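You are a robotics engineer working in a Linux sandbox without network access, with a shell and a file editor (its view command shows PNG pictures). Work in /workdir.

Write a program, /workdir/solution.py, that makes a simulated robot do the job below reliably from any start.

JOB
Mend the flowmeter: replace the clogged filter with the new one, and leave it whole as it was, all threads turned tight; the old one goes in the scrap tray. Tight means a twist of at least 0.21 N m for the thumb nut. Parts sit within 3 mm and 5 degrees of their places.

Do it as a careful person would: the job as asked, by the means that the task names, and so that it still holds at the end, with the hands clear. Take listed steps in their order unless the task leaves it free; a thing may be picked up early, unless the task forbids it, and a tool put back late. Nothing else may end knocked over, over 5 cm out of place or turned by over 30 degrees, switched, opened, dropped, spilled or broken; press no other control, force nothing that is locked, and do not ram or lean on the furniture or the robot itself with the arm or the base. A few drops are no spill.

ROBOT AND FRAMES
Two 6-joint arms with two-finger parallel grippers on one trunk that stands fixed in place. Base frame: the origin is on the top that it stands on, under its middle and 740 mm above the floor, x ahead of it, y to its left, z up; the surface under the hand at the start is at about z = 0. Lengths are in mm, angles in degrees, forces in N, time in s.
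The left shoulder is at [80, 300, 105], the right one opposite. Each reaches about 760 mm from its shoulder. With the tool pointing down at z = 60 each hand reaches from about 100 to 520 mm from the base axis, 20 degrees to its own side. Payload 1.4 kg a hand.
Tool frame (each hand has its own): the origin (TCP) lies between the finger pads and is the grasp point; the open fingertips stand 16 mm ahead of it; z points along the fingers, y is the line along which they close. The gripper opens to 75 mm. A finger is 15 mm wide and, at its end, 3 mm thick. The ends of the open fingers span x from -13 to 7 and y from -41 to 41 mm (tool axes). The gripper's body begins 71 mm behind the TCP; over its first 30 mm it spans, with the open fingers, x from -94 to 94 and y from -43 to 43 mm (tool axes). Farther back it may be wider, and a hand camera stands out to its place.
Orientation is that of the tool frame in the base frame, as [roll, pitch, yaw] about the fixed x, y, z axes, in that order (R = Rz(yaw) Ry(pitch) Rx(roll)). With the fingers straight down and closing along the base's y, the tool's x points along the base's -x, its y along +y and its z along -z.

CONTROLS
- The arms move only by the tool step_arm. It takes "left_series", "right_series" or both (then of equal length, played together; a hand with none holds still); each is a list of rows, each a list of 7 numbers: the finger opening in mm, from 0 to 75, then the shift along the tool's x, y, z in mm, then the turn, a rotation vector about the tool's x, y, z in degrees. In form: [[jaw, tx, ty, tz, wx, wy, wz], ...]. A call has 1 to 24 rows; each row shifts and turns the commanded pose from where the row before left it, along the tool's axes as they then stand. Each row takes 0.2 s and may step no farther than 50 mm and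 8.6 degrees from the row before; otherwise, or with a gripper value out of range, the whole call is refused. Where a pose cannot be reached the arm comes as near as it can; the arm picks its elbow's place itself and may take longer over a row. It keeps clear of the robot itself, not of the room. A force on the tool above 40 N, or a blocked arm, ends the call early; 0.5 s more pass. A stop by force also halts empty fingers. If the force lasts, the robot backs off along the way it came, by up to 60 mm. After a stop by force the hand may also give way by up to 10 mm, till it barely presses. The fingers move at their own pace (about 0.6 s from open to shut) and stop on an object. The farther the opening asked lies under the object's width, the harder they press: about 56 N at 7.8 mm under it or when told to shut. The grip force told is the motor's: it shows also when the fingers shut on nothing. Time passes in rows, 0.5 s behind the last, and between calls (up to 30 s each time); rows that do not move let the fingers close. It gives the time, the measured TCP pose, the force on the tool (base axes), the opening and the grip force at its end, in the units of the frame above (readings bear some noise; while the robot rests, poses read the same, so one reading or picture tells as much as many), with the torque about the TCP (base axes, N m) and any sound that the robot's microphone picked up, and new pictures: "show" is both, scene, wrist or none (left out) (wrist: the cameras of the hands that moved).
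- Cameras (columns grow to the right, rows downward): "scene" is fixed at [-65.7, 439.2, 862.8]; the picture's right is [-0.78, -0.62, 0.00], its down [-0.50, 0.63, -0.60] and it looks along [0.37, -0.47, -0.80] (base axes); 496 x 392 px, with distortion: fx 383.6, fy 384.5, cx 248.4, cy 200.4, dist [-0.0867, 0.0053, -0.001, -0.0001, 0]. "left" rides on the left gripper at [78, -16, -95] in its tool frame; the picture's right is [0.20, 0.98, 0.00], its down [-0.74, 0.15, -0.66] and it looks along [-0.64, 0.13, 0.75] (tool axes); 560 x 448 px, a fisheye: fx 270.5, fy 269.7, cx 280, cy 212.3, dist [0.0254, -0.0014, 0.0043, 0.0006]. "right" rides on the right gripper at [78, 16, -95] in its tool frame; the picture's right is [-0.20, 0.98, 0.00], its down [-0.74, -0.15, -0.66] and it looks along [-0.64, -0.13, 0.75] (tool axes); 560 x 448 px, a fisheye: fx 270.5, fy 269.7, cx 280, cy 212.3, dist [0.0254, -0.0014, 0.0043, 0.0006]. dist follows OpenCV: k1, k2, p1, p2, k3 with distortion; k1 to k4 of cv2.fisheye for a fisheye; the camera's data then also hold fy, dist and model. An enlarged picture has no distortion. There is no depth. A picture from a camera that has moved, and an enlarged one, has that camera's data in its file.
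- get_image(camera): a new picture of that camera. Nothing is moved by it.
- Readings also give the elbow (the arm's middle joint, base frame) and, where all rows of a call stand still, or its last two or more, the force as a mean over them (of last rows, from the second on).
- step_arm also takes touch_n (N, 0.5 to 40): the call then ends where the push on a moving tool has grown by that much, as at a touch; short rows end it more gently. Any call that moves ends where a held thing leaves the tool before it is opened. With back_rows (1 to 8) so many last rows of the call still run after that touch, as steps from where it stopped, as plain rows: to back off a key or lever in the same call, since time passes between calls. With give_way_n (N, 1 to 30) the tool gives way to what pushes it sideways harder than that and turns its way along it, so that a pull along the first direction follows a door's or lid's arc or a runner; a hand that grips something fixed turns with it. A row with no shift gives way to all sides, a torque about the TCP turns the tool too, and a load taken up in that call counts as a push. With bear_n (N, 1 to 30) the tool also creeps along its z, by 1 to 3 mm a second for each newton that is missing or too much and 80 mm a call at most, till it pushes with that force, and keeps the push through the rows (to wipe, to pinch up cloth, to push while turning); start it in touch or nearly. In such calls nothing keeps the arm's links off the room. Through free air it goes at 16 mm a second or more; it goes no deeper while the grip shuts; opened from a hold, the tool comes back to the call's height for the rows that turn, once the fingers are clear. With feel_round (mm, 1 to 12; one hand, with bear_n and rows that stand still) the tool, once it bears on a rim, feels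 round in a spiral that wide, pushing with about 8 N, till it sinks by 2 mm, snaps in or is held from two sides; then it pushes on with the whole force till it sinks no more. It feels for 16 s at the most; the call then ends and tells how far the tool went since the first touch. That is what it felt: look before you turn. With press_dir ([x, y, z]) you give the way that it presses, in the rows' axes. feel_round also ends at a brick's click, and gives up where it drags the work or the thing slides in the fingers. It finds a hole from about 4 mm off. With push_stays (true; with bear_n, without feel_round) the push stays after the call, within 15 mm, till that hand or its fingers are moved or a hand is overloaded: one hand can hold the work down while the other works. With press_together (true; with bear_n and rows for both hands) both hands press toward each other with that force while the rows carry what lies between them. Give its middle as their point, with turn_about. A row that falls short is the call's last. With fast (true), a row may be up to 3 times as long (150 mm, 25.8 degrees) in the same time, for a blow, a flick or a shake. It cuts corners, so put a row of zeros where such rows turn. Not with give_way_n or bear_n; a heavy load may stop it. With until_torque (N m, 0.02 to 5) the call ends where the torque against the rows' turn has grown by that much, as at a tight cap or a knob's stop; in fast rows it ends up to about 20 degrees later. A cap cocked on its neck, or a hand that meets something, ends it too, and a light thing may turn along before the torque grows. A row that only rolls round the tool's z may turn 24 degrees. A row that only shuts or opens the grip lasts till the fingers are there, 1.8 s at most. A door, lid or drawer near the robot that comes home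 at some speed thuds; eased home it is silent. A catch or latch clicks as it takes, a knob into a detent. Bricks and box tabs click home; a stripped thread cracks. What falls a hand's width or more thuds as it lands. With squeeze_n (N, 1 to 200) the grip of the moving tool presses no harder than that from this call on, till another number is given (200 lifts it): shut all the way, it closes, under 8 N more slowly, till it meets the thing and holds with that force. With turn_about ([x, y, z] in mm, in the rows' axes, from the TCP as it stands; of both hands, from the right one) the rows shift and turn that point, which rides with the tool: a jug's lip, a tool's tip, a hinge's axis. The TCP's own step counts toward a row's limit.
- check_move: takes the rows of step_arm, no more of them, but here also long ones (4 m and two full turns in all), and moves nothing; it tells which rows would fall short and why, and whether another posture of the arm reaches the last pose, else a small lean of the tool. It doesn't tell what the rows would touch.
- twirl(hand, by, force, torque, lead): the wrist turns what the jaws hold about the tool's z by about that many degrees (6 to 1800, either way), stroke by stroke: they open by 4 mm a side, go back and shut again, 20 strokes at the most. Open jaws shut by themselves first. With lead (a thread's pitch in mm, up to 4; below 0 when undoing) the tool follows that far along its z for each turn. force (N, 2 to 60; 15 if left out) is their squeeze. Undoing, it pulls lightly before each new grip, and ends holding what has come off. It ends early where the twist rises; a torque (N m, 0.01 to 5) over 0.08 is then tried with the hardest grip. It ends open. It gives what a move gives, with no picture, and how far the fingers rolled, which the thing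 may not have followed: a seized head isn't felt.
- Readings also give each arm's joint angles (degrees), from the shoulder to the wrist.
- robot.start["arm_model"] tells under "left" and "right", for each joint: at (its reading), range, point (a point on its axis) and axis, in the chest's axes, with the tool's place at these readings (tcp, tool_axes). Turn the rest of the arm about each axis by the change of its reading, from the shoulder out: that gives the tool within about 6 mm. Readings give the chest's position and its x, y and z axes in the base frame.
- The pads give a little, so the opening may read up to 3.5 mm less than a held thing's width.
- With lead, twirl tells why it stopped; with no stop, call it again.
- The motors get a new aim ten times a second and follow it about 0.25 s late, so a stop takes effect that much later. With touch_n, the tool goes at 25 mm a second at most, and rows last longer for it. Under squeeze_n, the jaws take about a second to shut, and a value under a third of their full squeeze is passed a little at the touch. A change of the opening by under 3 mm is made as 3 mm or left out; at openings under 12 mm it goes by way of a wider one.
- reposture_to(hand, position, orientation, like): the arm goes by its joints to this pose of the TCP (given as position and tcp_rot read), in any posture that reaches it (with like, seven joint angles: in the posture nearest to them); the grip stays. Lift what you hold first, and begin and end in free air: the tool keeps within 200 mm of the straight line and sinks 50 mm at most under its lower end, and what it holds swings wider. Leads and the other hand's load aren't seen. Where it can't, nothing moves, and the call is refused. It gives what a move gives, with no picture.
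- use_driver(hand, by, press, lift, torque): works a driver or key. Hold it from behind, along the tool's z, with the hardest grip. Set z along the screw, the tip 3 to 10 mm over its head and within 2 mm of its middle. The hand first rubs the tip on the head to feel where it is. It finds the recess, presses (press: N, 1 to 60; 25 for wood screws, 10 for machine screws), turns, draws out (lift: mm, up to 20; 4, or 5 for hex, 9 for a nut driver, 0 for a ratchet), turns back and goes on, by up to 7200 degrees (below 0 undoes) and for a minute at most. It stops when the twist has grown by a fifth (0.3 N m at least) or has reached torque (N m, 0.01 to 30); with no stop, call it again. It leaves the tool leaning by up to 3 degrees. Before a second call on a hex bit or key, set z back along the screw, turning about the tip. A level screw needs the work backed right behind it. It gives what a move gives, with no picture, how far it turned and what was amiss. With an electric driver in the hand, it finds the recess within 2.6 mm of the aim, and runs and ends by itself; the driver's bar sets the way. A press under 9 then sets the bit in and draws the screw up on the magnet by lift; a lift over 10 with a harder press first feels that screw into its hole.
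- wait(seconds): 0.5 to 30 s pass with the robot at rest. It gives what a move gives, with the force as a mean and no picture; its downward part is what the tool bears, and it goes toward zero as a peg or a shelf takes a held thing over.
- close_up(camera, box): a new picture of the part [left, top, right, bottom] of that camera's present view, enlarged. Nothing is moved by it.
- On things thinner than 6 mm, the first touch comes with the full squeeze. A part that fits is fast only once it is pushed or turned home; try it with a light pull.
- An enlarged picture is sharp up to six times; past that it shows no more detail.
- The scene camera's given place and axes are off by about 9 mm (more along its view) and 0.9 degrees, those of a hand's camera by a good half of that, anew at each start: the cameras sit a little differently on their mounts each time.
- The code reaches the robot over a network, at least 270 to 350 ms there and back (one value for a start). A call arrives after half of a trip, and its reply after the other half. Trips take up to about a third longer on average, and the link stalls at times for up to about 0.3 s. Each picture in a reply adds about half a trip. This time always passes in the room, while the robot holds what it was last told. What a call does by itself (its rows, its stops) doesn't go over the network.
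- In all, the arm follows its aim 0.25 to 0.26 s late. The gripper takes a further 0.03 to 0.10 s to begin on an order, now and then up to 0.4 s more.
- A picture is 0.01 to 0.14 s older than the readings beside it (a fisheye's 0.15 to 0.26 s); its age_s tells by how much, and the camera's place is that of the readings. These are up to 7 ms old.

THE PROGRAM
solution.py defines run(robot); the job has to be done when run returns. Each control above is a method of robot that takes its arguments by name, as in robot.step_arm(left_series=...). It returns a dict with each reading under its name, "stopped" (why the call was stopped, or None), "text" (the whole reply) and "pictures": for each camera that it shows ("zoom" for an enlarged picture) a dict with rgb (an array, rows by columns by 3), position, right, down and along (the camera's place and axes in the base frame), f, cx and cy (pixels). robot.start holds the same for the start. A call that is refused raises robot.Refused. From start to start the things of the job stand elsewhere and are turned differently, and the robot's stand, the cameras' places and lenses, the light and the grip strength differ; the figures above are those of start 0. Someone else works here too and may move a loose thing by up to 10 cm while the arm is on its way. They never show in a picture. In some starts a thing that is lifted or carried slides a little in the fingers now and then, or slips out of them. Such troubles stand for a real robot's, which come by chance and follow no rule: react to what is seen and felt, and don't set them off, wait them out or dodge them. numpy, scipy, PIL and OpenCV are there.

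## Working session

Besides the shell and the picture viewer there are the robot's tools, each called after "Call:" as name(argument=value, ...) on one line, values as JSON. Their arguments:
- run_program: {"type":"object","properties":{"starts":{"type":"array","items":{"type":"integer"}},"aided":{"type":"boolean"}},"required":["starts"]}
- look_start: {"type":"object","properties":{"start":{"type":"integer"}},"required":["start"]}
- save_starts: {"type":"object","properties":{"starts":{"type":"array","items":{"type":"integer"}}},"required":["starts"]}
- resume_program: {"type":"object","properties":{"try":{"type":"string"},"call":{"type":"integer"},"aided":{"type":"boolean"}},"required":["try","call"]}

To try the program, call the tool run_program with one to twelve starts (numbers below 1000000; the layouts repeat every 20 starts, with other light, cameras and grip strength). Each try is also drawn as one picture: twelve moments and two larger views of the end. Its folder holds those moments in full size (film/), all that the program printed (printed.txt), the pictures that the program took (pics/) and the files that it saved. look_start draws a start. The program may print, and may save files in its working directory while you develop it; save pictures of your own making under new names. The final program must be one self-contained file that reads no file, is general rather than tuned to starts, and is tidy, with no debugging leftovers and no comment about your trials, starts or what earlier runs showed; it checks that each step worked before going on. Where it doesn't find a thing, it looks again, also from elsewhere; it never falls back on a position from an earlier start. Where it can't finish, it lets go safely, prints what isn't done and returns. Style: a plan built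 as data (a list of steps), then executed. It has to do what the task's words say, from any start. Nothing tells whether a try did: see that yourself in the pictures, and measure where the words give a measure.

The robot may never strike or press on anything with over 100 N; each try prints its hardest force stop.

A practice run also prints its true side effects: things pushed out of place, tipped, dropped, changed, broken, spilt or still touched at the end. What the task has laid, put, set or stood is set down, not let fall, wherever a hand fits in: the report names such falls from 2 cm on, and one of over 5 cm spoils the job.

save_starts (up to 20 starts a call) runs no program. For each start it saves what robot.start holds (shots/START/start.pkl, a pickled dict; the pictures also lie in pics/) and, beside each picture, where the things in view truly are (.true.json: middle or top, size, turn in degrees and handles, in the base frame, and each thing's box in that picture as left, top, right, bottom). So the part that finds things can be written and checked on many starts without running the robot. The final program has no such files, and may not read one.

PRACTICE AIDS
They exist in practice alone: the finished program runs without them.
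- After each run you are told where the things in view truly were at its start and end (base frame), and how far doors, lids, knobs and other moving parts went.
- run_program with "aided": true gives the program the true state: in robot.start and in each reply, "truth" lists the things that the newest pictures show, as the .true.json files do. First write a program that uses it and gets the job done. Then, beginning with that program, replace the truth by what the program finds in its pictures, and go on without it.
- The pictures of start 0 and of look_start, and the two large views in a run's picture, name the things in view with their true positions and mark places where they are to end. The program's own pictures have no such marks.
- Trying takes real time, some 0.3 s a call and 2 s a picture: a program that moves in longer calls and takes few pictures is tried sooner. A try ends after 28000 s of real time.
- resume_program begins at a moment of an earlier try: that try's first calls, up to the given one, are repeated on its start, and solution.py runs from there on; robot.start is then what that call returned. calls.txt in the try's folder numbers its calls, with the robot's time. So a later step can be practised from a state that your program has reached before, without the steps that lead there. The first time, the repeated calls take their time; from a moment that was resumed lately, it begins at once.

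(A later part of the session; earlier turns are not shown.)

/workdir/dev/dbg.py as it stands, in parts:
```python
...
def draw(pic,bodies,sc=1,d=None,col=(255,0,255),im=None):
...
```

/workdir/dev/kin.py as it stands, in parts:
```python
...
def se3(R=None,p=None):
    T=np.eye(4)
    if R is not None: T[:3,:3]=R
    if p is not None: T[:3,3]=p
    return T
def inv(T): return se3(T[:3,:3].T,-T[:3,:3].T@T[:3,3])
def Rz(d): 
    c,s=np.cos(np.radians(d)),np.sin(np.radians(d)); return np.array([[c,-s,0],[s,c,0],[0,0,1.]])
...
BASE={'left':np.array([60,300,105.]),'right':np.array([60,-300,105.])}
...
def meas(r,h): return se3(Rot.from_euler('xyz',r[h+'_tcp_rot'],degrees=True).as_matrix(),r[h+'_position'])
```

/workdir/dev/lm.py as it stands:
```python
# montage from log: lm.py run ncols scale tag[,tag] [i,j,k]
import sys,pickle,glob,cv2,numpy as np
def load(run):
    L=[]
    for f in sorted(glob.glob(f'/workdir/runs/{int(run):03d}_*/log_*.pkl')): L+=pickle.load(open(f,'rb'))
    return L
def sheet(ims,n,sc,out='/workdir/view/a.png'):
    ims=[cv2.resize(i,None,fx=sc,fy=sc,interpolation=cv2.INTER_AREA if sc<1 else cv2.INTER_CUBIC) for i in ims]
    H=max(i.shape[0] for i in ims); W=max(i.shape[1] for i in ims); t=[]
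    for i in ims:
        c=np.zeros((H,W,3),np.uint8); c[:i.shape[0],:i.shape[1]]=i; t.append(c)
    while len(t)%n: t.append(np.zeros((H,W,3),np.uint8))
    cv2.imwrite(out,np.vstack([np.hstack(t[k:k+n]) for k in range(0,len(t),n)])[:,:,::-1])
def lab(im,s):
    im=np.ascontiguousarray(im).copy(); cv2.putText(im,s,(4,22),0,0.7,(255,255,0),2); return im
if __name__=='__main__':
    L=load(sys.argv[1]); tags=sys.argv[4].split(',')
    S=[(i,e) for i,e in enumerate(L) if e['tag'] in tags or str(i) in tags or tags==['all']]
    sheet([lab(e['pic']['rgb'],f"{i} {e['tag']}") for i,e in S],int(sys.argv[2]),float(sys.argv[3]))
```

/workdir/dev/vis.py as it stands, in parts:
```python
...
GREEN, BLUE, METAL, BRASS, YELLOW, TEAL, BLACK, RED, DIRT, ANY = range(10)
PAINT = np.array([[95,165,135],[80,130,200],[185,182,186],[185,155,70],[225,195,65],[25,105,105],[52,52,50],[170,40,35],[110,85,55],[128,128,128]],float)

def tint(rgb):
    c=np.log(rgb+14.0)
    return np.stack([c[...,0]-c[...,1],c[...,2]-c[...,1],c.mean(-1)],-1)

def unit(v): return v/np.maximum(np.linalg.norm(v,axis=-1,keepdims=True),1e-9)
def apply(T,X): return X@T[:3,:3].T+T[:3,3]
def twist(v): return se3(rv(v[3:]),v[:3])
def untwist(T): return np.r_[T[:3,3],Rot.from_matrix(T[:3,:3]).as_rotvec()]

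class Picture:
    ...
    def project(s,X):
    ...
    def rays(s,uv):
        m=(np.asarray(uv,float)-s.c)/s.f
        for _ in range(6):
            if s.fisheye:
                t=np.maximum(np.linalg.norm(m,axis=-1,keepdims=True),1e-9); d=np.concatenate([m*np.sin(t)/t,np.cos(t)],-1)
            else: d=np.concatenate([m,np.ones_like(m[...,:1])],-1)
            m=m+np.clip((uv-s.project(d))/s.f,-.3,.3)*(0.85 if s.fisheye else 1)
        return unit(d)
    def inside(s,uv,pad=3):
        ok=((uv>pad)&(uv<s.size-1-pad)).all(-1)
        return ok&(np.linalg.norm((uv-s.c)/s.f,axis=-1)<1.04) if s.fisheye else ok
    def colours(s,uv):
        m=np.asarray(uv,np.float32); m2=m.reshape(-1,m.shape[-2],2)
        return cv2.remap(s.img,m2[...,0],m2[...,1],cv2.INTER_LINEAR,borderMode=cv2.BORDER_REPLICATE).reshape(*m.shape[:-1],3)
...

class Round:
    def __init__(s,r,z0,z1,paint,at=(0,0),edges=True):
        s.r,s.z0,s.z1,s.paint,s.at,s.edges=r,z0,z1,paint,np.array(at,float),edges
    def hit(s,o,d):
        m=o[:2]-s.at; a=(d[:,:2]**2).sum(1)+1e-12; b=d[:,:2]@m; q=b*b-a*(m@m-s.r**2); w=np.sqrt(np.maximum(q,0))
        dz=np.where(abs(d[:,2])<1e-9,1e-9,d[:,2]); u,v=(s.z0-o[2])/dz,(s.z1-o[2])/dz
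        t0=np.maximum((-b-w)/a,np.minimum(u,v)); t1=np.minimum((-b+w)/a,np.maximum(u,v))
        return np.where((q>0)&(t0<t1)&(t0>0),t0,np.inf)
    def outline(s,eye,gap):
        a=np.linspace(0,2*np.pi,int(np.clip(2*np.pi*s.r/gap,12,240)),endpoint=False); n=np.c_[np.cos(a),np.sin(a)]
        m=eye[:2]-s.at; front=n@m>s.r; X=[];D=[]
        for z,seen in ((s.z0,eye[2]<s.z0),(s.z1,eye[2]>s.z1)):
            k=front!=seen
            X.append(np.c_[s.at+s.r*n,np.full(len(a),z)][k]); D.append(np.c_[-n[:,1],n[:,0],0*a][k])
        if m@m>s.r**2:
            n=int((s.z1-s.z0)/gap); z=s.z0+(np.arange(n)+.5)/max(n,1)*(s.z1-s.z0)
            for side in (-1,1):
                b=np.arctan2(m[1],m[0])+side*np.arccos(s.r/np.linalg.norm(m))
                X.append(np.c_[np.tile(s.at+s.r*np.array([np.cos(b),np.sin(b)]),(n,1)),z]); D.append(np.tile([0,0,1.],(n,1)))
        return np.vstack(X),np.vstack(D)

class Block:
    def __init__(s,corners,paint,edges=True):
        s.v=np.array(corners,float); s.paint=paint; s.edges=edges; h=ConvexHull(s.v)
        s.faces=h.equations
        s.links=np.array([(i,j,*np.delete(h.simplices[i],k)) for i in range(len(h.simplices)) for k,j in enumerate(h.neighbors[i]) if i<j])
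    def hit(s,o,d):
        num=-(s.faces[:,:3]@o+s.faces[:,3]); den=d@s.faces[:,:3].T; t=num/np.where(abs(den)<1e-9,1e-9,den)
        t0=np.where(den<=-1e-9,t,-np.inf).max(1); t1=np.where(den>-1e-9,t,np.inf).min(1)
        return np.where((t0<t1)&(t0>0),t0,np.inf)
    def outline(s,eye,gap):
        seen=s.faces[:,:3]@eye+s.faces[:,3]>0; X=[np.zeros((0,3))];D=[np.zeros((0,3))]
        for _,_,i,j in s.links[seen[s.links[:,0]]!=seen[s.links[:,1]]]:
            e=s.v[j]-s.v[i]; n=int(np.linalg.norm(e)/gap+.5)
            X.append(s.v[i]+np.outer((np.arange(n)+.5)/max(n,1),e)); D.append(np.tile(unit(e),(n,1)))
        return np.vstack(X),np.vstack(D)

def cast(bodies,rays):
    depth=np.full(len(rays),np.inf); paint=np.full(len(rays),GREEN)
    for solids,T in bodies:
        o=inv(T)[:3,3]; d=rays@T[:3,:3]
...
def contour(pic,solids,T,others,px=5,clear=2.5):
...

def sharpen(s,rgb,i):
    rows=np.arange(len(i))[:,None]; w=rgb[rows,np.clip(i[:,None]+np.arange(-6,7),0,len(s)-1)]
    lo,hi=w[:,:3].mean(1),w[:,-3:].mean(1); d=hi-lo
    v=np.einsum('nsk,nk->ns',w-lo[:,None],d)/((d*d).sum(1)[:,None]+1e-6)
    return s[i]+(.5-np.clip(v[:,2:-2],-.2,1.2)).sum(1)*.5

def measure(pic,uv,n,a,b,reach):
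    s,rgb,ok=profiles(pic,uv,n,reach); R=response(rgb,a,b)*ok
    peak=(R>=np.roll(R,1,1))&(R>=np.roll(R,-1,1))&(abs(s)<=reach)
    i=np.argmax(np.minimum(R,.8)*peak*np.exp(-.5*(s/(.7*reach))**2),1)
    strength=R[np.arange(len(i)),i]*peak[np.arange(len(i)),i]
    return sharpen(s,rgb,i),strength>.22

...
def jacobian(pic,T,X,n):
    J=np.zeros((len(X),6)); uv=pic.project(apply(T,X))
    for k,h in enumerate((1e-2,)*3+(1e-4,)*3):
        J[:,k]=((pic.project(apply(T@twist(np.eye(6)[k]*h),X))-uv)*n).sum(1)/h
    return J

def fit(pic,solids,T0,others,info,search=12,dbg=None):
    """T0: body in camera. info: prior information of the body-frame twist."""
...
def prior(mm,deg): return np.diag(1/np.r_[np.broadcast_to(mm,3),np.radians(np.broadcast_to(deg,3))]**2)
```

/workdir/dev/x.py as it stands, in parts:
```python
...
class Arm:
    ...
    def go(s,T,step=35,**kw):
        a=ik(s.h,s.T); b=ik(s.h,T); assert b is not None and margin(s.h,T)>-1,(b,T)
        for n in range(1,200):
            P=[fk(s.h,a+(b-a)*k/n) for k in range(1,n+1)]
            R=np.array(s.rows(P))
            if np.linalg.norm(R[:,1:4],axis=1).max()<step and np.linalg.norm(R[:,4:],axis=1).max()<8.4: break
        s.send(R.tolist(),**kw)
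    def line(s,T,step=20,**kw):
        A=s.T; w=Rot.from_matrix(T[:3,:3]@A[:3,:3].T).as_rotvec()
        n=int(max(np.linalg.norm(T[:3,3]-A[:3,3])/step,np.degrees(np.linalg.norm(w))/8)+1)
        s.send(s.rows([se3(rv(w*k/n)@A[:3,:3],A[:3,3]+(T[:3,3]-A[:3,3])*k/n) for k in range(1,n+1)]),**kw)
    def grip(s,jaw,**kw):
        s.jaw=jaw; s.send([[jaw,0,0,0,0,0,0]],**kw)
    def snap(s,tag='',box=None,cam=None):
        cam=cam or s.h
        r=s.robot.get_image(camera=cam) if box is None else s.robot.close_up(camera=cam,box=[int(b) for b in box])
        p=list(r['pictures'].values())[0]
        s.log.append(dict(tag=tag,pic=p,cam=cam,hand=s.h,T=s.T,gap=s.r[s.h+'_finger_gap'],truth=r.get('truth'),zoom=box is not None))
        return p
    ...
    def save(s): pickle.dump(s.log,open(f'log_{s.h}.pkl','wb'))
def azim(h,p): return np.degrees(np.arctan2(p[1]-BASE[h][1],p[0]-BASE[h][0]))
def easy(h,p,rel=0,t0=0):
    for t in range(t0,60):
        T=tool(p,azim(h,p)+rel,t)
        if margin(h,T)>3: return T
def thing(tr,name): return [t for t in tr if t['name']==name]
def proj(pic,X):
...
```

View /workdir/view/a.png

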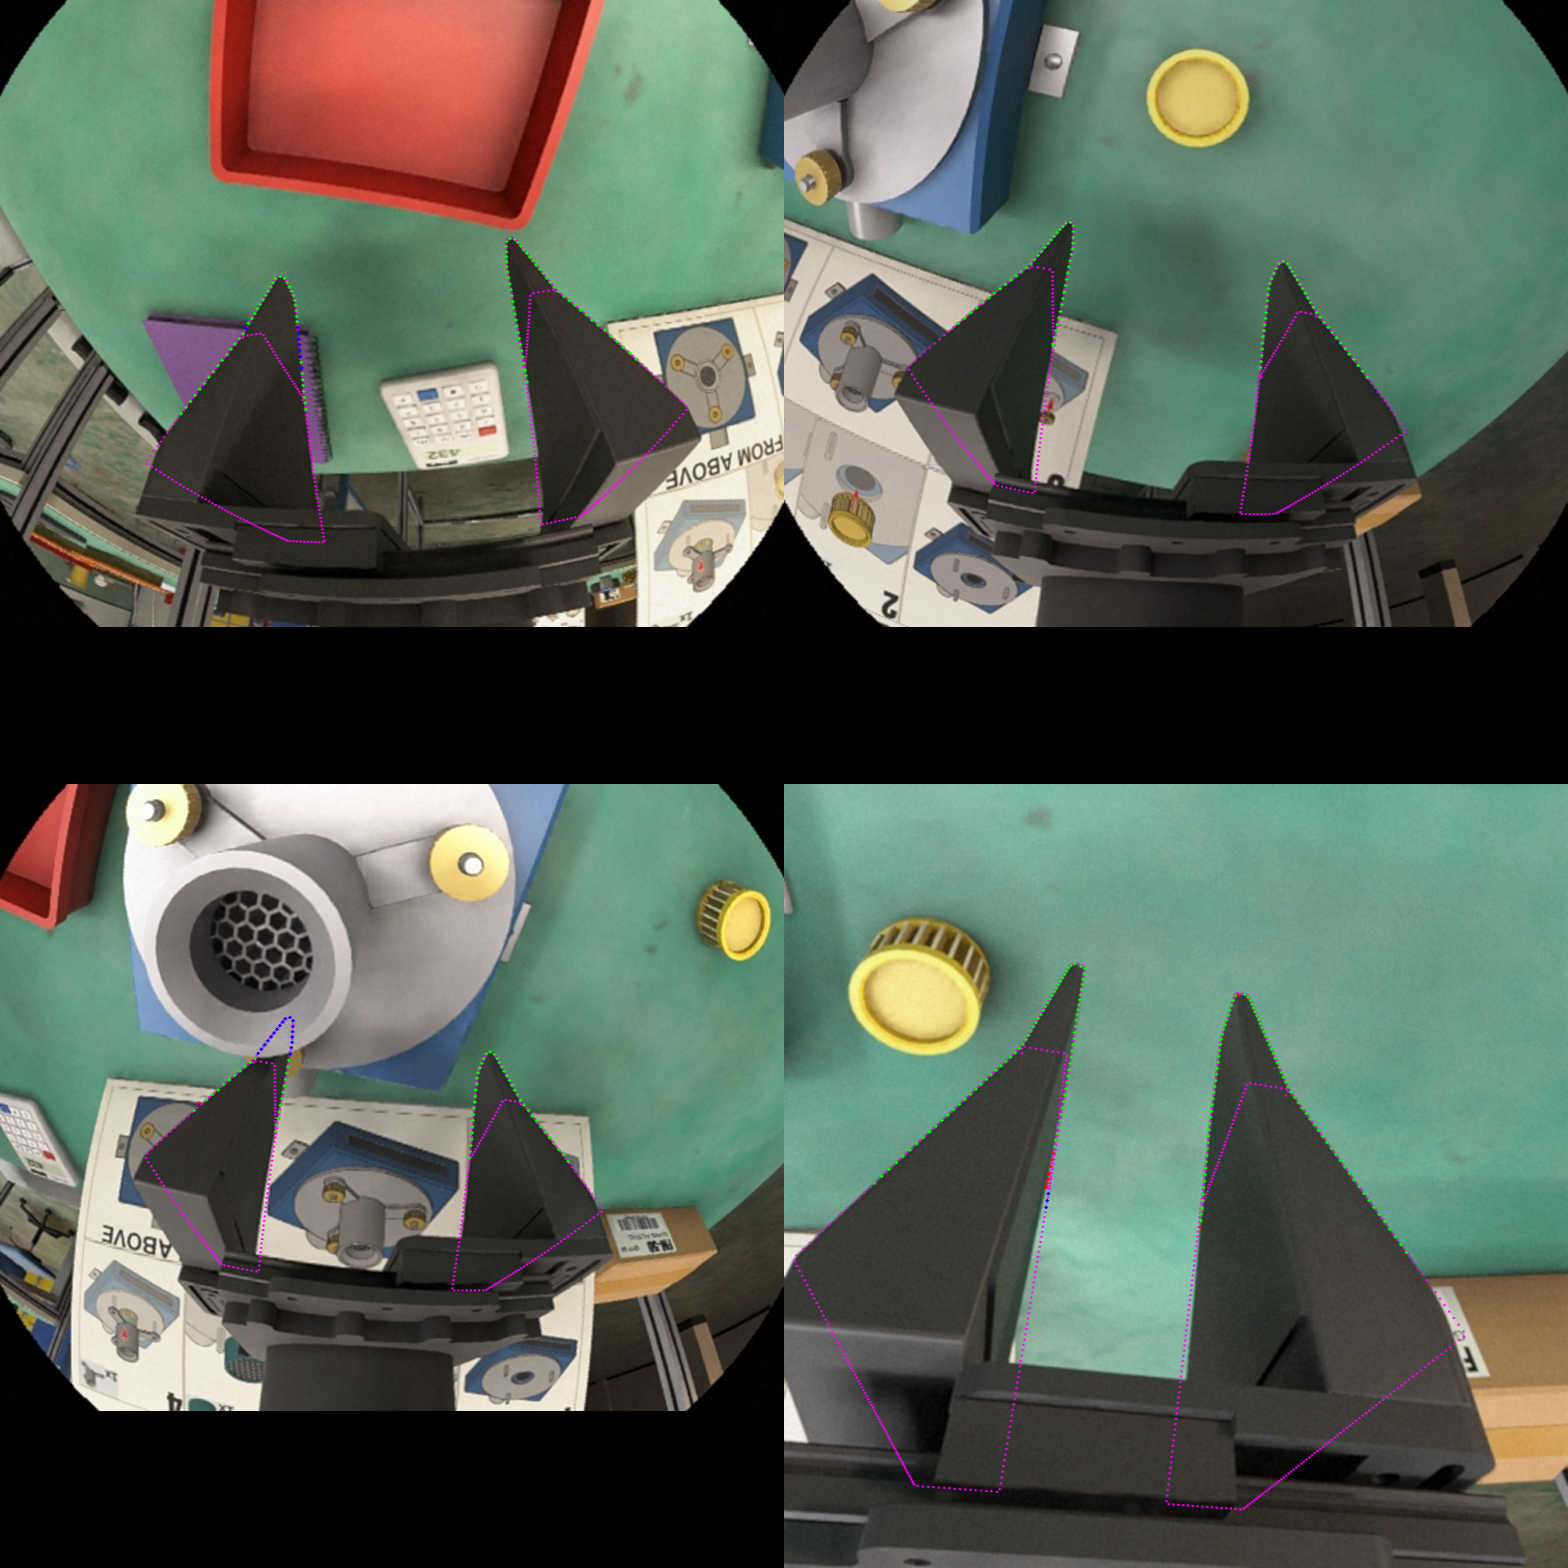

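```bash
cd /workdir; cat > dev/dims.py <<'E'
from dbg import *
from scipy.spatial import cKDTree
def fitdims(build,p0,free,views,rounds=4,verbose=True,reaches=(6,4,3,2.5,2.5,2.5,2.5,2.5)):
    """views: dict(shots=[dict(pic,others,..)],T,info,T0); build(p,shot)->solids"""
    p=dict(p0)
    for it in range(rounds):
        H=np.eye(len(free))/9.; g=np.array([(p0[k]-p[k])/9. for k in free]); keep=[]; allr=[]
        for v in views:
            A=v['info'].copy(); B=np.zeros((6,len(free))); ga=-v['info']@untwist(inv(v['T0'])@v['T'])
            for sh in v['shots']:
                pic=sh['pic']; S=build(p,sh); X,uv,n,a,b=contour(pic,S,v['T'],sh['others'])
                if len(X)<5: continue
                e,ok=measure(pic,uv,n,a,b,reaches[it]); J=jacobian(pic,v['T'],X,n); eye=inv(v['T'])[:3,3]
                def dist(S):
                    O=[s.outline(eye,.4) for s in S if s.edges]; XX=np.vstack([o[0] for o in O]); DD=np.vstack([o[1] for o in O])
                    i=cKDTree(XX).query(X)[1]; Q=XX[i]+DD[i]*((X-XX[i])*DD[i]).sum(1)[:,None]
                    return ((pic.project(apply(v['T'],Q))-uv)*n).sum(1)
                d0=dist(S); K=np.stack([(dist(build({**p,k:p[k]+.1},sh))-d0)/.1 for k in free],1)
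                K[abs(K)>8*pic.f[0]/np.linalg.norm(eye)+5]=0
                w=ok/(1+(e/(reaches[it]/2.5))**2)**2/.8**2
                A+=J.T@(J*w[:,None]); B+=J.T@(K*w[:,None]); ga+=J.T@(w*e); H+=K.T@(K*w[:,None]); g+=K.T@(w*e); allr.append(e[ok])
            H-=B.T@np.linalg.solve(A,B); g-=B.T@np.linalg.solve(A,ga); keep.append((A,B,ga))
        dp=np.linalg.solve(H,g)
        for k,d in zip(free,dp): p[k]+=d
        for v,(A,B,ga) in zip(views,keep): v['T']=v['T']@twist(np.linalg.solve(A,ga-B@dp))
        if verbose and it>=rounds-2: print('mad %.2f'%np.median(abs(np.concatenate(allr))),{k:round(float(p[k]),2) for k in free})
    print('sd',dict(zip(free,np.sqrt(np.diag(np.linalg.inv(H))).round(2).tolist())))
    return p
E
cat > dev/t4.py <<'E'
import sys,json; sys.path.insert(0,'dev')
from dims import *; from lm import *
np.set_printoptions(precision=2,suppress=True)
F=dict(x0=7,z0=16,t0=2.56,xb=-5.4,x1=7.65,z1=-12,t1=7.15,x2=8.3,z2=-54,t2=24.1,x3=-59,z3=-54,g0=0.3,g3=.5)
def fingers(p,v):
    out=[]; g=v['gap']/2+p['g0']
    for s in (-1,1):
        xm=p['xb']+(p['x3']-p['xb'])*(p['z1']-p['z0'])/(p['z3']-p['z0'])
        mid=[(p['x1'],0,p['z1']),(p['x1'],p['t1'],p['z1']),(xm,p['g3']*.4,p['z1']),(xm,p['t1']*.6,p['z1'])]
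        tip=[(p['x0'],0,p['z0']),(p['x0'],p['t0'],p['z0']),(p['xb'],0,p['z0']),(p['xb'],p['t0']*.9,p['z0'])]
        top=[(p['x2'],3,p['z2']),(p['x2'],p['t2'],p['z2']),(p['x3'],p['g3'],p['z3']),(p['x3'],p['t2']*.6,p['z3'])]
        for c in (tip+mid,mid+top): out.append(Block([(x,s*(g+y),z) for x,y,z in c],BLACK))
    return out
PALM=[Block([(x,y,z) for x in(-94,14) for y in(-70,70) for z in(-50,-95)],ANY,False)]
D=dict(h=96,H=50,c=4,cv=4,cb=0.01,R=90.5,zd=56,rt=28.7,zt=130,rn=14,zn=66,zn1=78,rs=68)
def meter(p,v):
    h,H,c,cv=p['h'],p['H'],p['c'],p['cv']; S=[(p['rs']*np.cos(a),p['rs']*np.sin(a)) for a in np.radians([0,120,240])]
    return [Block([(sx*x,sy*y,z) for sx in(-1,1) for sy in(-1,1) for x,y,z in ((h-c,h-c,0),(h,h-cv,c),(h-cv,h,c),(h,h-cv,H-c),(h-cv,h,H-c),(h-c,h-c,H))],BLUE),
      Round(p['R'],H,p['zd'],METAL),Round(p['rt'],56,p['zt'],METAL)]+[Round(p['rn'],p['zn'],p['zn1'],BRASS,s) for s in S]+[Round(3.5,56,84,METAL,s,False) for s in S]+\
      [Block([(x,y,z) for x in(-16,16) for y in(-124,124) for z in(0,5)],ANY,False),Block([(x,y,z) for x in(90,130) for y in(-18,18) for z in(6,44)],ANY,False),Block([(x,y,z) for x in(-96.5,-90) for y in(-80,80) for z in(11,36)],ANY,False)]
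if __name__=='__main__':
    V=[]
    for s in range(20):
        st=pickle.load(open(f'shots/{s}/start.pkl','rb'))
        for h in ('left','right'):
            pic=Picture(st['pictures'][h]); T0=inv(pic.pose)@meas(st,h)
            V.append(dict(shots=[dict(pic=pic,gap=st[h+'_finger_gap'])],T0=T0,T=T0,info=prior(4,.4),h=h,s=s))
    L=load(5); sh=[dict(pic=Picture(e['pic']),gap=e['gap']) for e in L[28:]]
    T0=inv(sh[0]['pic'].pose)@L[28]['T']; V.append(dict(shots=sh,T0=T0,T=T0,info=prior(4,.4),h='x',s=8))
    for v in V:
        sh=v['shots'][0]
        r=fit(sh['pic'],fingers(F,sh),v['T0'],[(PALM,v['T0'])],prior(6,3),search=24); v['T']=v['T0']@se3(None,(inv(v['T0'])@r['T'])[:3,3])
        r=fit(sh['pic'],fingers(F,sh),v['T'],[(PALM,v['T'])],prior(6,.4),search=6); v['T']=r['T']; v['share']=r['share']
        for sh in v['shots']: sh['others']=[(PALM,v['T'])]
    print([round(float(v['share']),2) for v in V])
    V=[v for v in V if v['share']>.5]
    F=fitdims(fingers,F,[k for k in F if k not in('z2','z3','x0','z0')],V,6)
    E=np.array([untwist(inv(v['T0'])@v['T'])*[1,1,1,57.3,57.3,57.3] for v in V]); print(E.mean(0),E.std(0))
    TC=V[-1]['T']; print(inv(TC)[:3,3]); pickle.dump(TC,open('dev/tc8.pkl','wb'))
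    V=[]
    for i in range(0,28,2):
        hand=[(fingers(F,L[i])+PALM,TC)]; sh=[dict(pic=Picture(L[i+k]['pic']),others=hand) for k in (0,1)]
        T0=TC@inv(L[i]['T'])@se3(None,[360,50,0]); r=fit(sh[0]['pic'],meter(D,0),T0,hand,prior(15,4),30); r=fit(sh[0]['pic'],meter(D,0),r['T'],hand,prior(15,4),8)
        V.append(dict(shots=sh,T0=T0,T=r['T'],info=prior(30,10))); print(round(r['share'],2),end=' ')
    D=fitdims(meter,D,[k for k in D if k not in('cb','zd','rs')],V,6)
    for v,i in zip(V,range(0,28,2)):
        true=se3(None,[360,50,0])@inv(v['T'])@TC; print(ik('left',L[i]['T']).round(0),true[:3,3]-L[i]['T'][:3,3],np.degrees(Rot.from_matrix(true[:3,:3]@L[i]['T'][:3,:3].T).as_rotvec()))
    ims=[]
    for v in [V[0],V[5],V[8],V[11]]:
        d={}; S=meter(D,0); sh=v['shots'][1]; r=fit(sh['pic'],S,v['T'],sh['others'],prior(6,.4),4,d); ims.append(draw(sh['pic'],[(S,r['T'])]+sh['others'],1.2,d))
    sheet(ims,2,1)
E
python3 dev/t4.py
```

```text
[0.98, 0.93, 0.74, 0.97, 0.98, 0.95, 0.93, 0.94, 0.99, 0.93, 0.95, 0.59, 1.0, 0.95, 0.99, 0.94, 0.99, 0.92, 0.98, 0.98, 0.95, 0.66, 0.87, 0.93, 0.79, 0.93, 1.0, 0.81, 0.78, 0.91, 0.87, 0.91, 1.0, 0.96, 1.0, 0.97, 0.95, 0.91, 0.81, 0.95, 0.95]
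mad 0.13 {'t0': 2.71, 'xb': -5.64, 'x1': 7.09, 'z1': -11.26, 't1': 7.48, 'x2': 7.3, 't2': 25.02, 'x3': -65.2, 'g0': 0.17, 'g3': 1.87}
mad 0.13 {'t0': 2.72, 'xb': -5.64, 'x1': 7.07, 'z1': -11.23, 't1': 7.49, 'x2': 7.26, 't2': 25.07, 'x3': -65.23, 'g0': 0.16, 'g3': 1.88}
sd {'t0': 0.04, 'xb': 0.12, 'x1': 0.11, 'z1': 0.18, 't1': 0.06, 'x2': 0.19, 't2': 0.18, 'x3': 0.58, 'g0': 0.03, 'g3': 0.11}
[-0.09 -0.54 -0.03  0.01  0.01  0.08] [3.87 3.79 4.96 0.28 0.19 0.24]
[ 77.3  -12.4  -96.66]
0.81 0.74 0.85 0.8 0.9 0.71 0.76 0.75 0.76 0.81 0.64 0.76 0.7 0.8 mad 0.25 {'h': 95.06, 'H': 50.07, 'c': 4.55, 'cv': 4.33, 'R': 89.81, 'rt': 29.01, 'zt': 129.81, 'rn': 13.98, 'zn': 66.95, 'zn1': 77.6}
mad 0.24 {'h': 95.06, 'H': 50.01, 'c': 4.49, 'cv': 4.32, 'R': 89.82, 'rt': 29.01, 'zt': 129.84, 'rn': 13.98, 'zn': 66.97, 'zn1': 77.61}
sd {'h': 0.05, 'H': 0.14, 'c': 0.14, 'cv': 0.08, 'R': 0.04, 'rt': 0.05, 'zt': 0.11, 'rn': 0.02, 'zn': 0.1, 'zn1': 0.09}
[-40.  16.  71.  84.  -0.  -0.] [ 4.74  3.99 -1.06] [ 3.89 -0.92 -4.9 ]
[-40.  14.  81.  85.   0.   0.] [6.3  3.62 0.26] [ 3.38 -0.62 -5.29]
[-40.   4.  77.  75.   0.  -0.] [ 3.75  3.97 -3.06] [ 5.04 -1.56 -3.83]
[-40.  23.  63.  83.  -0.   0.] [ 3.39  2.83 -1.08] [ 4.02 -1.03 -5.07]
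[-40.  29.  54.  85.  -0.   0.] [ 4.61  2.68 -0.54] [ 3.97 -1.24 -4.77]
[-47.  19.  69.  84.  -9. -49.] [ 3.75  6.12 -2.26] [ 4.55 -0.71 -4.88]
[-54.  18.  66.  84. -15. -50.] [ 3.51  5.96 -1.5 ] [ 5.   -1.36 -4.72]
[-40.  11.  73.  85.  -1.  -0.] [ 4.23  3.   -0.47] [ 4.34 -0.87 -4.92]
[-32.  18.  69.  84.   9.  48.] [ 3.43 -0.04 -0.65] [ 3.46 -1.05 -5.04]
[-26.  18.  66.  85.  15.  50.] [ 2.77  0.52 -1.58] [ 3.43 -1.06 -4.6 ]
[-40.  13.  91.  75.   1.   0.] [ 9.78  0.73 -0.22] [ 6.16  1.89 -5.65]
[-40.   3. 109.  59.  -0.  -0.] [ 6.86  4.19 -1.58] [ 4.02 -0.53 -5.12]
[-40.  13.  82.  84.  -0.   0.] [5.87 2.8  0.46] [ 3.31 -0.75 -5.43]
[-40.  17.  70.  85.  -0.   0.] [ 3.95  3.09 -0.8 ] [ 3.91 -0.86 -5.  ]
```

View /workdir/view/a.png

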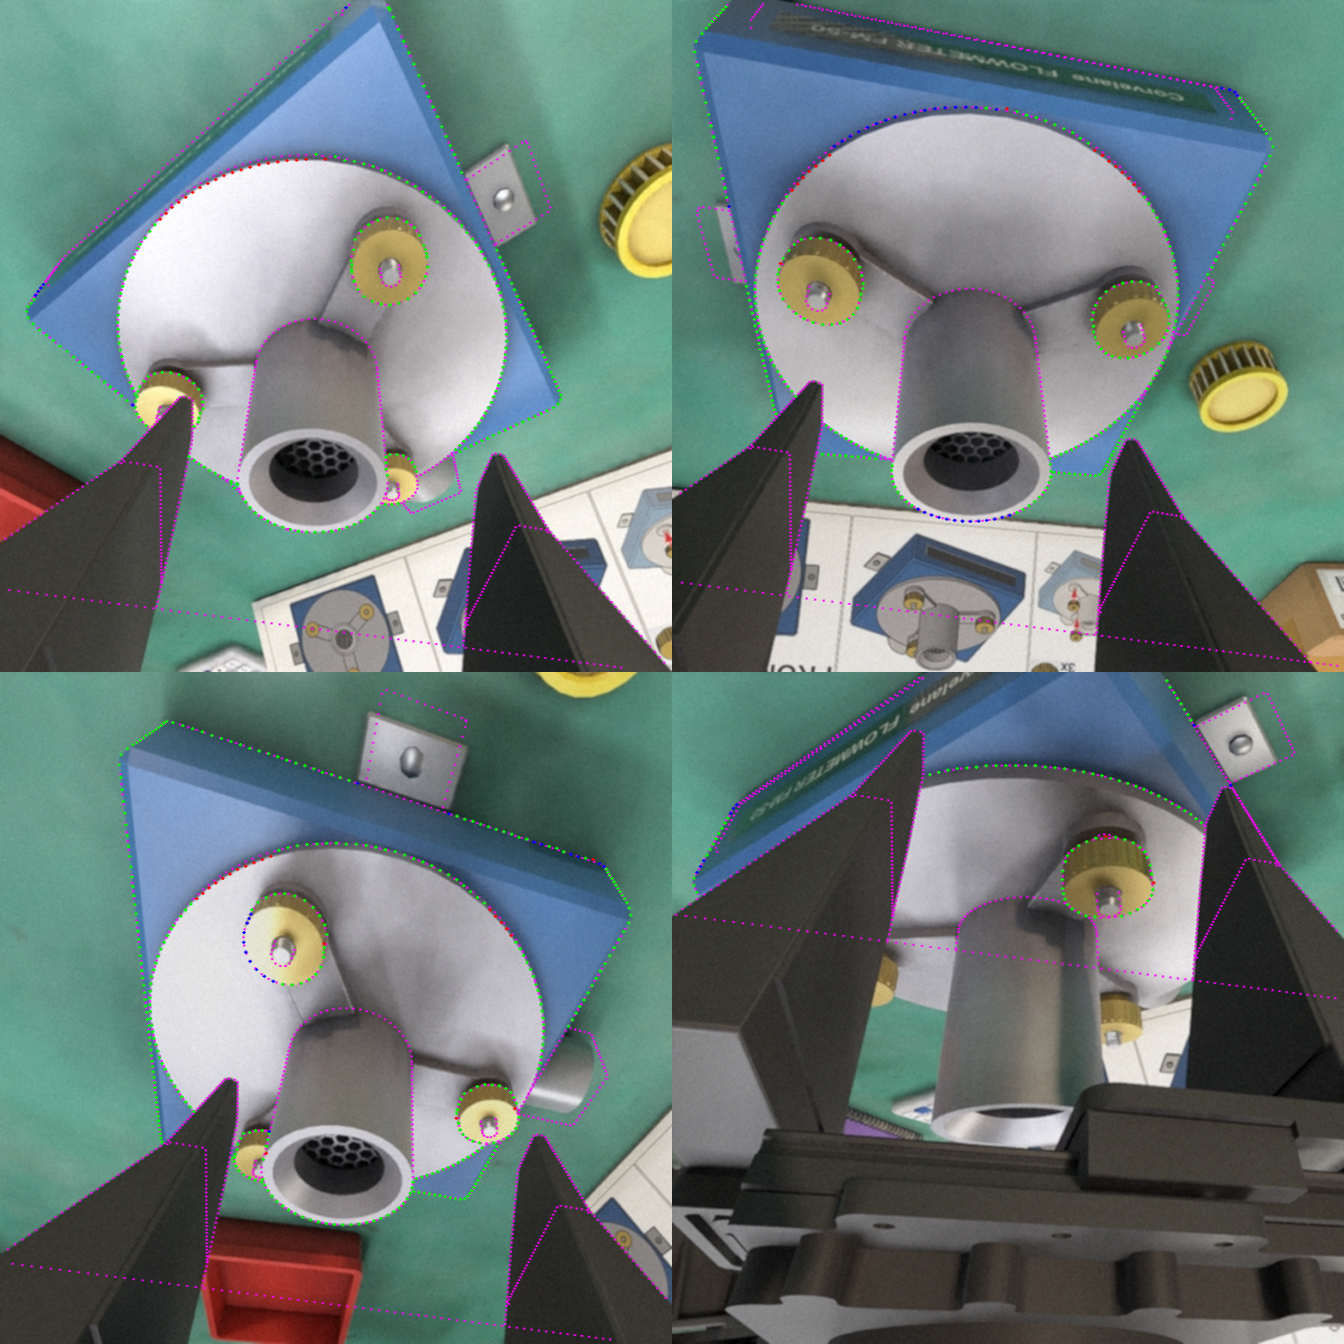

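```bash
cd /workdir
python3 - <<'E'
import re
s=open('dev/vis.py').read()
a=s.index('class Round:'); b=s.index('def sharpen')
new='''class Round:
    def __init__(s,r,z0,z1,paint,at=(0,0),edges=True,shaded=False):
        s.r,s.z0,s.z1,s.paint,s.at,s.edges,s.shaded=r,z0,z1,paint,np.array(at,float),edges,shaded
    def hit(s,o,d):
        m=o[:2]-s.at; a=(d[:,:2]**2).sum(1)+1e-12; b=d[:,:2]@m; q=b*b-a*(m@m-s.r**2); w=np.sqrt(np.maximum(q,0))
        dz=np.where(abs(d[:,2])<1e-9,1e-9,d[:,2]); u,v=(s.z0-o[2])/dz,(s.z1-o[2])/dz
        wall,cap=(-b-w)/a,np.minimum(u,v)
        t0=np.maximum(wall,cap); t1=np.minimum((-b+w)/a,np.maximum(u,v))
        return np.where((q>0)&(t0<t1)&(t0>0),t0,np.inf),wall>cap
    def outline(s,eye,gap):
        a=np.linspace(0,2*np.pi,int(np.clip(2*np.pi*s.r/gap,12,240)),endpoint=False); n=np.c_[np.cos(a),np.sin(a)]
        m=eye[:2]-s.at; front=n@m>s.r; X=[];D=[]
        for z,seen in ((s.z0,eye[2]<s.z0),(s.z1,eye[2]>s.z1)):
            k=front|seen
            X.append(np.c_[s.at+s.r*n,np.full(len(a),z)][k]); D.append(np.c_[-n[:,1],n[:,0],0*a][k])
        if m@m>s.r**2:
            n=int((s.z1-s.z0)/gap); z=s.z0+(np.arange(n)+.5)/max(n,1)*(s.z1-s.z0)
            for side in (-1,1):
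                b=np.arctan2(m[1],m[0])+side*np.arccos(s.r/np.linalg.norm(m))
                X.append(np.c_[np.tile(s.at+s.r*np.array([np.cos(b),np.sin(b)]),(n,1)),z]); D.append(np.tile([0,0,1.],(n,1)))
        return np.vstack(X),np.vstack(D)

class Block:
    def __init__(s,corners,paint,edges=True,shaded=False):
        s.v=np.array(corners,float); s.paint=paint; s.edges=edges; s.shaded=shaded; h=ConvexHull(s.v)
        s.faces=h.equations; s.wall=s.faces[:,2]<.9
        s.links=np.array([(i,j,*np.delete(h.simplices[i],k)) for i in range(len(h.simplices)) for k,j in enumerate(h.neighbors[i]) if i<j])
    def hit(s,o,d):
        num=-(s.faces[:,:3]@o+s.faces[:,3]); den=d@s.faces[:,:3].T; t=num/np.where(abs(den)<1e-9,1e-9,den)
        entry=np.where(den<=-1e-9,t,-np.inf); t0=entry.max(1); t1=np.where(den>-1e-9,t,np.inf).min(1)
        return np.where((t0<t1)&(t0>0),t0,np.inf),s.wall[entry.argmax(1)]
    def outline(s,eye,gap):
        seen=(s.faces[:,:3]@eye+s.faces[:,3]>0)*(1+(s.wall&s.shaded)); X=[np.zeros((0,3))];D=[np.zeros((0,3))]
        for _,_,i,j in s.links[seen[s.links[:,0]]!=seen[s.links[:,1]]]:
            e=s.v[j]-s.v[i]; n=int(np.linalg.norm(e)/gap+.5)
            X.append(s.v[i]+np.outer((np.arange(n)+.5)/max(n,1),e)); D.append(np.tile(unit(e),(n,1)))
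        return np.vstack(X),np.vstack(D)

def cast(bodies,rays):
    depth=np.full(len(rays),np.inf); paint=np.full(len(rays),GREEN)
    for solids,T in bodies:
        o=inv(T)[:3,3]; d=rays@T[:3,:3]
        for b in solids:
            t,wall=b.hit(o,d); k=t<depth; depth[k]=t[k]; paint[k]=b.paint+SHADE*(wall[k]&b.shaded)
    return depth,paint

def contour(pic,solids,T,others,px=5,clear=2.5):
    eye=inv(T)[:3,3]; gap=px*max(np.linalg.norm(eye),60)/pic.f[0]
    parts=[(b,*b.outline(eye,gap)) for b in solids if b.edges]
    X=np.vstack([p[1] for p in parts]); D=np.vstack([p[2] for p in parts]); own=np.concatenate([np.full(len(p[1]),p[0].paint) for p in parts])
    Y=apply(T,X); uv=pic.project(Y); t=unit(pic.project(apply(T,X+.05*D))-uv); n=np.c_[-t[:,1],t[:,0]]
    k=pic.inside(uv,5)&(Y[:,2]>5)
    X,Y,uv,n,own=X[k],Y[k],uv[k],n[k],own[k]
    probe=uv+np.array([-clear,-.4,.4,clear,0])[:,None,None]*n
    depth,paint=cast([(solids,T)]+others,pic.rays(probe.reshape(-1,2)))
    depth,(aa,a,b,bb,_)=depth.reshape(5,-1),paint.reshape(5,-1)
    k=(depth[4]>np.linalg.norm(Y,axis=1)-2.5)&(a!=b)&(paint.reshape(5,-1)!=ANY).all(0)&((a%SHADE==own)|(b%SHADE==own))
    k&=((aa==a)|((a==b+SHADE)&(aa==BLUE)))&((bb==b)|((b==a+SHADE)&(bb==BLUE)))
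    return X[k],uv[k],n[k],a[k],b[k]

def profiles(pic,uv,n,reach):
    s=np.arange(-reach-4,reach+4.01,.5); t=np.c_[n[:,1],-n[:,0]]
    at=uv[:,None]+s[None,:,None]*n[:,None]
    return s,sum(pic.colours(at+k*t[:,None]) for k in (-1.5,-.5,.5,1.5))/4,pic.inside(at,1)

def response(rgb,a,b):
    d=tint(PAINT[b%SHADE])-tint(PAINT[a%SHADE]); d[:,2]*=np.isin(a%SHADE,DARK)|np.isin(b%SHADE,DARK)
    d[:,2]+=.45*((a==b+SHADE)*1-(b==a+SHADE))
    g=gaussian_filter1d(tint(rgb),2.4,axis=1,order=1,mode='nearest')*7.5
    along=np.einsum('nsk,nk->ns',g,d)/(d*d).sum(1)[:,None]
    off=np.linalg.norm((g-along[...,None]*d[:,None])[...,:2],axis=-1)/np.linalg.norm(d,axis=1)[:,None]
    return along-.4*off

'''
s=s[:a]+new+s[b:]
s=s.replace("def tint(","SHADE=16\nDARK=(BLACK,TEAL,DIRT)\ndef tint(")
s=s.replace("np.minimum(R,.8)*peak*np.exp(-.5*(s/(.7*reach))**2)","np.minimum(R,1.0)*peak*np.exp(-.5*(s/(.7*reach))**2)")
open('dev/vis.py','w').write(s)
E
cat > dev/models.py <<'E'
from vis import *
def box(xs,ys,zs): return [(x,y,z) for x in xs for y in ys for z in zs]
def hand_model(gap):
    tip=[(7,0,16),(7,2.72,16),(-5.6,0,16),(-5.6,2.45,16)]
    mid=[(7.1,0,-11.2),(7.1,7.5,-11.2),(-28.8,.75,-11.2),(-28.8,4.5,-11.2)]
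    top=[(7.3,3,-54),(7.3,25.1,-54),(-65.2,1.9,-54),(-65.2,15,-54)]
    return [Block([(x,s*(gap/2+.16+y),z) for x,y,z in c],BLACK) for s in (-1,1) for c in (tip+mid,mid+top)]+[Block(box((-94,10),(-75,75),(-52,-95)),ANY,False)]
STUDS=[68*np.array([np.cos(a),np.sin(a)]) for a in np.radians([0,120,240])]
BODY=[Block([(sx*x,sy*y,z) for sx in(-1,1) for sy in(-1,1) for x,y,z in ((90.6,90.6,0),(95,90.6,4.4),(90.6,95,4.4),(95,90.6,45.6),(90.6,95,45.6),(90.6,90.6,50))],BLUE),
      Round(89.85,50,56,METAL,shaded=True),
      Block(box((-18,18),(-122,122),(0,5)),ANY,False),Block(box((90,130),(-18,18),(6,44)),ANY,False),Block(box((-95.5,-90),(-80,80),(11,36)),ANY,False)]+[Round(4,56,85,ANY,s,False) for s in STUDS]
def nut(at=(0,0),z=0): return [Round(13.98,z+5,z+15.7,BRASS,at),Round(12,z,z+5,ANY,at,False)]
def nozzle(z=0): return [Round(29,z,z+74,METAL,shaded=True)]+[Round(14,z,z+6,METAL,s,False) for s in STUDS]
WHOLE=BODY+nozzle(56)+[b for s in STUDS for b in nut(s,62)]
E
cat > solution.py <<'E'
import sys; sys.path.insert(0,'/workdir/dev')
from x import *
def run(robot):
    c=np.array(thing(robot.start['truth'],'inlet nozzle')[0]['centre'])-[17,0,93]
    rng=np.random.default_rng(1)
    for h in ('left','right'):
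        A=Arm(robot,h); home=A.T
        A.line(se3(None,[0,0,30])@A.T); A.go(easy(h,[300,BASE[h][1]*1.3,190]))
        for g in (75,35):
            A.grip(g); A.snap('gz',box=[130,110,430,370])
        A.grip(75); n=0
        while n<(30 if h=='left' else 14):
            rel=rng.uniform(-110,110); az=azim(h,c)+rel+rng.uniform(-25,25); z=rng.uniform(165,230) if n%3 else rng.uniform(100,150)
            d=rng.uniform(0,100) if z>160 else rng.uniform(125,150)
            T=easy(h,c-Rz(az)[:,0]*d+[0,0,z],rel,int(rng.uniform(0,25)))
            if T is None or T[0,3]>c[0]+30 or (-T[2,2]<np.cos(np.radians(40))): continue
            if A.T[2,3]<160: A.go(easy(h,A.T[:3,3]*[1,1,0]+[0,0,190]))
            if z<160:
                U=easy(h,T[:3,3]*[1,1,0]+[0,0,190],rel)
                if U is None: continue
                A.go(U)
            A.go(T); n+=1
            p=A.snap('v'); A.log[-1]['c']=c
            if n<5:
                m=proj(p,c+[0,0,70])[0]
                A.snap('z',box=[max(m[0]-130,0),max(m[1]-130,0),min(m[0]+130,560),min(m[1]+130,448)])
        if A.T[2,3]<160: A.go(easy(h,A.T[:3,3]*[1,1,0]+[0,0,190]))
        A.go(easy(h,[250,BASE[h][1]*1.4,190])); A.save()
E
```

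```text
(no output)
```

Call:
run_program(starts=[0,7,5], aided=true)

```text
start 0: the program ran to its end; ended at 189 s after 142 calls; force stops 0; side effects: none; picture: runs/006_start0/film.png
truly, at the start (base frame, mm): new filter middle [159.0, 197.0, 14.0], turned -121.0 degrees; flow straightener middle [310.0, 50.0, 91.0], turned -90.0 degrees; inlet nozzle middle [327.0, 50.0, 93.0], turned -90.0 degrees; thumb nut middle [378.0, 50.0, 70.0], turned -90.0 degrees; thumb nut middle [276.0, 109.0, 70.0], turned -90.0 degrees; thumb nut middle [276.0, -9.0, 70.0], turned -90.0 degrees; scrap top [337.0, -289.0, 4.0], turned -111.0 degrees; scrap tray middle [337.0, -289.0, 20.0], turned -111.0 degrees; calculator middle [640.0, -290.0, 10.0], turned -84.0 degrees; notebook middle [590.0, -480.0, 7.0], turned -104.0 degrees; carton middle [630.0, 520.0, 40.0], turned -85.0 degrees; leaflet middle [637.0, 52.0, 133.0], turned -91.0 degrees
truly, at the end (base frame, mm): flow straightener middle [310.0, 50.0, 91.0], turned -90.0 degrees; inlet nozzle middle [327.0, 50.0, 93.0], turned -90.0 degrees; thumb nut middle [378.0, 50.0, 70.0], turned -90.0 degrees; thumb nut middle [276.0, 109.0, 70.0], turned -90.0 degrees; thumb nut middle [276.0, -9.0, 70.0], turned -90.0 degrees; scrap top [337.0, -289.0, 4.0], turned -111.0 degrees; scrap tray middle [337.0, -289.0, 20.0], turned -111.0 degrees; notebook middle [590.0, -480.0, 7.0], turned -104.0 degrees; carton middle [630.0, 520.0, 40.0], turned -85.0 degrees

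start 7: the program ran to its end; ended at 189 s after 142 calls; force stops 0; side effects: none; picture: runs/006_start7/film.png
truly, at the start (base frame, mm): new filter middle [173.0, 243.0, 14.0], turned -163.0 degrees; flow straightener middle [360.0, 0.0, 91.0], turned -90.0 degrees; inlet nozzle middle [377.0, 0.0, 93.0], turned -90.0 degrees; thumb nut middle [428.0, 0.0, 70.0], turned -90.0 degrees; thumb nut middle [326.0, 59.0, 70.0], turned -90.0 degrees; thumb nut middle [326.0, -59.0, 70.0], turned -90.0 degrees; scrap top [322.0, -293.0, 4.0], turned -85.0 degrees; scrap tray middle [322.0, -293.0, 20.0], turned -85.0 degrees; leaflet middle [630.0, 101.0, 133.0], turned -72.0 degrees; calculator middle [690.0, -340.0, 10.0], turned -84.0 degrees; carton middle [680.0, 470.0, 40.0], turned -85.0 degrees; notebook middle [640.0, -530.0, 7.0], turned -104.0 degrees
truly, at the end (base frame, mm): flow straightener middle [360.0, 0.0, 91.0], turned -90.0 degrees; inlet nozzle middle [377.0, 0.0, 93.0], turned -90.0 degrees; thumb nut middle [428.0, 0.0, 70.0], turned -90.0 degrees; thumb nut middle [326.0, 59.0, 70.0], turned -90.0 degrees; thumb nut middle [326.0, -59.0, 70.0], turned -90.0 degrees; scrap top [322.0, -293.0, 4.0], turned -85.0 degrees; scrap tray middle [322.0, -293.0, 20.0], turned -85.0 degrees; notebook middle [640.0, -530.0, 7.0], turned -104.0 degrees

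start 5: the program ran to its end; ended at 178 s after 141 calls; force stops 0; side effects: none; picture: runs/006_start5/film.png
truly, at the start (base frame, mm): new filter middle [320.0, 380.0, 14.0], turned -163.0 degrees; flow straightener middle [260.0, 150.0, 91.0], turned -90.0 degrees; inlet nozzle middle [277.0, 150.0, 93.0], turned -90.0 degrees; thumb nut middle [328.0, 150.0, 70.0], turned -90.0 degrees; thumb nut middle [226.0, 209.0, 70.0], turned -90.0 degrees; thumb nut middle [226.0, 91.0, 70.0], turned -90.0 degrees; scrap top [168.0, -100.0, 4.0], turned -113.0 degrees; notebook middle [540.0, -380.0, 7.0], turned -104.0 degrees; leaflet middle [536.0, 126.0, 133.0], turned -92.0 degrees; calculator middle [590.0, -190.0, 10.0], turned -84.0 degrees; scrap tray middle [168.0, -100.0, 20.0], turned -113.0 degrees; carton middle [580.0, 620.0, 40.0], turned -85.0 degrees
truly, at the end (base frame, mm): new filter middle [320.0, 380.0, 14.0], turned -163.0 degrees; flow straightener middle [260.0, 150.0, 91.0], turned -90.0 degrees; inlet nozzle middle [277.0, 150.0, 93.0], turned -90.0 degrees; thumb nut middle [328.0, 150.0, 70.0], turned -90.0 degrees; thumb nut middle [226.0, 209.0, 70.0], turned -90.0 degrees; thumb nut middle [226.0, 91.0, 70.0], turned -90.0 degrees; scrap top [168.0, -100.0, 4.0], turned -113.0 degrees; notebook middle [540.0, -380.0, 7.0], turned -104.0 degrees; scrap tray middle [168.0, -100.0, 20.0], turned -113.0 degrees; carton middle [580.0, 620.0, 40.0], turned -85.0 degrees; leaflet middle [536.0, 126.0, 133.0], turned -92.0 degrees
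```

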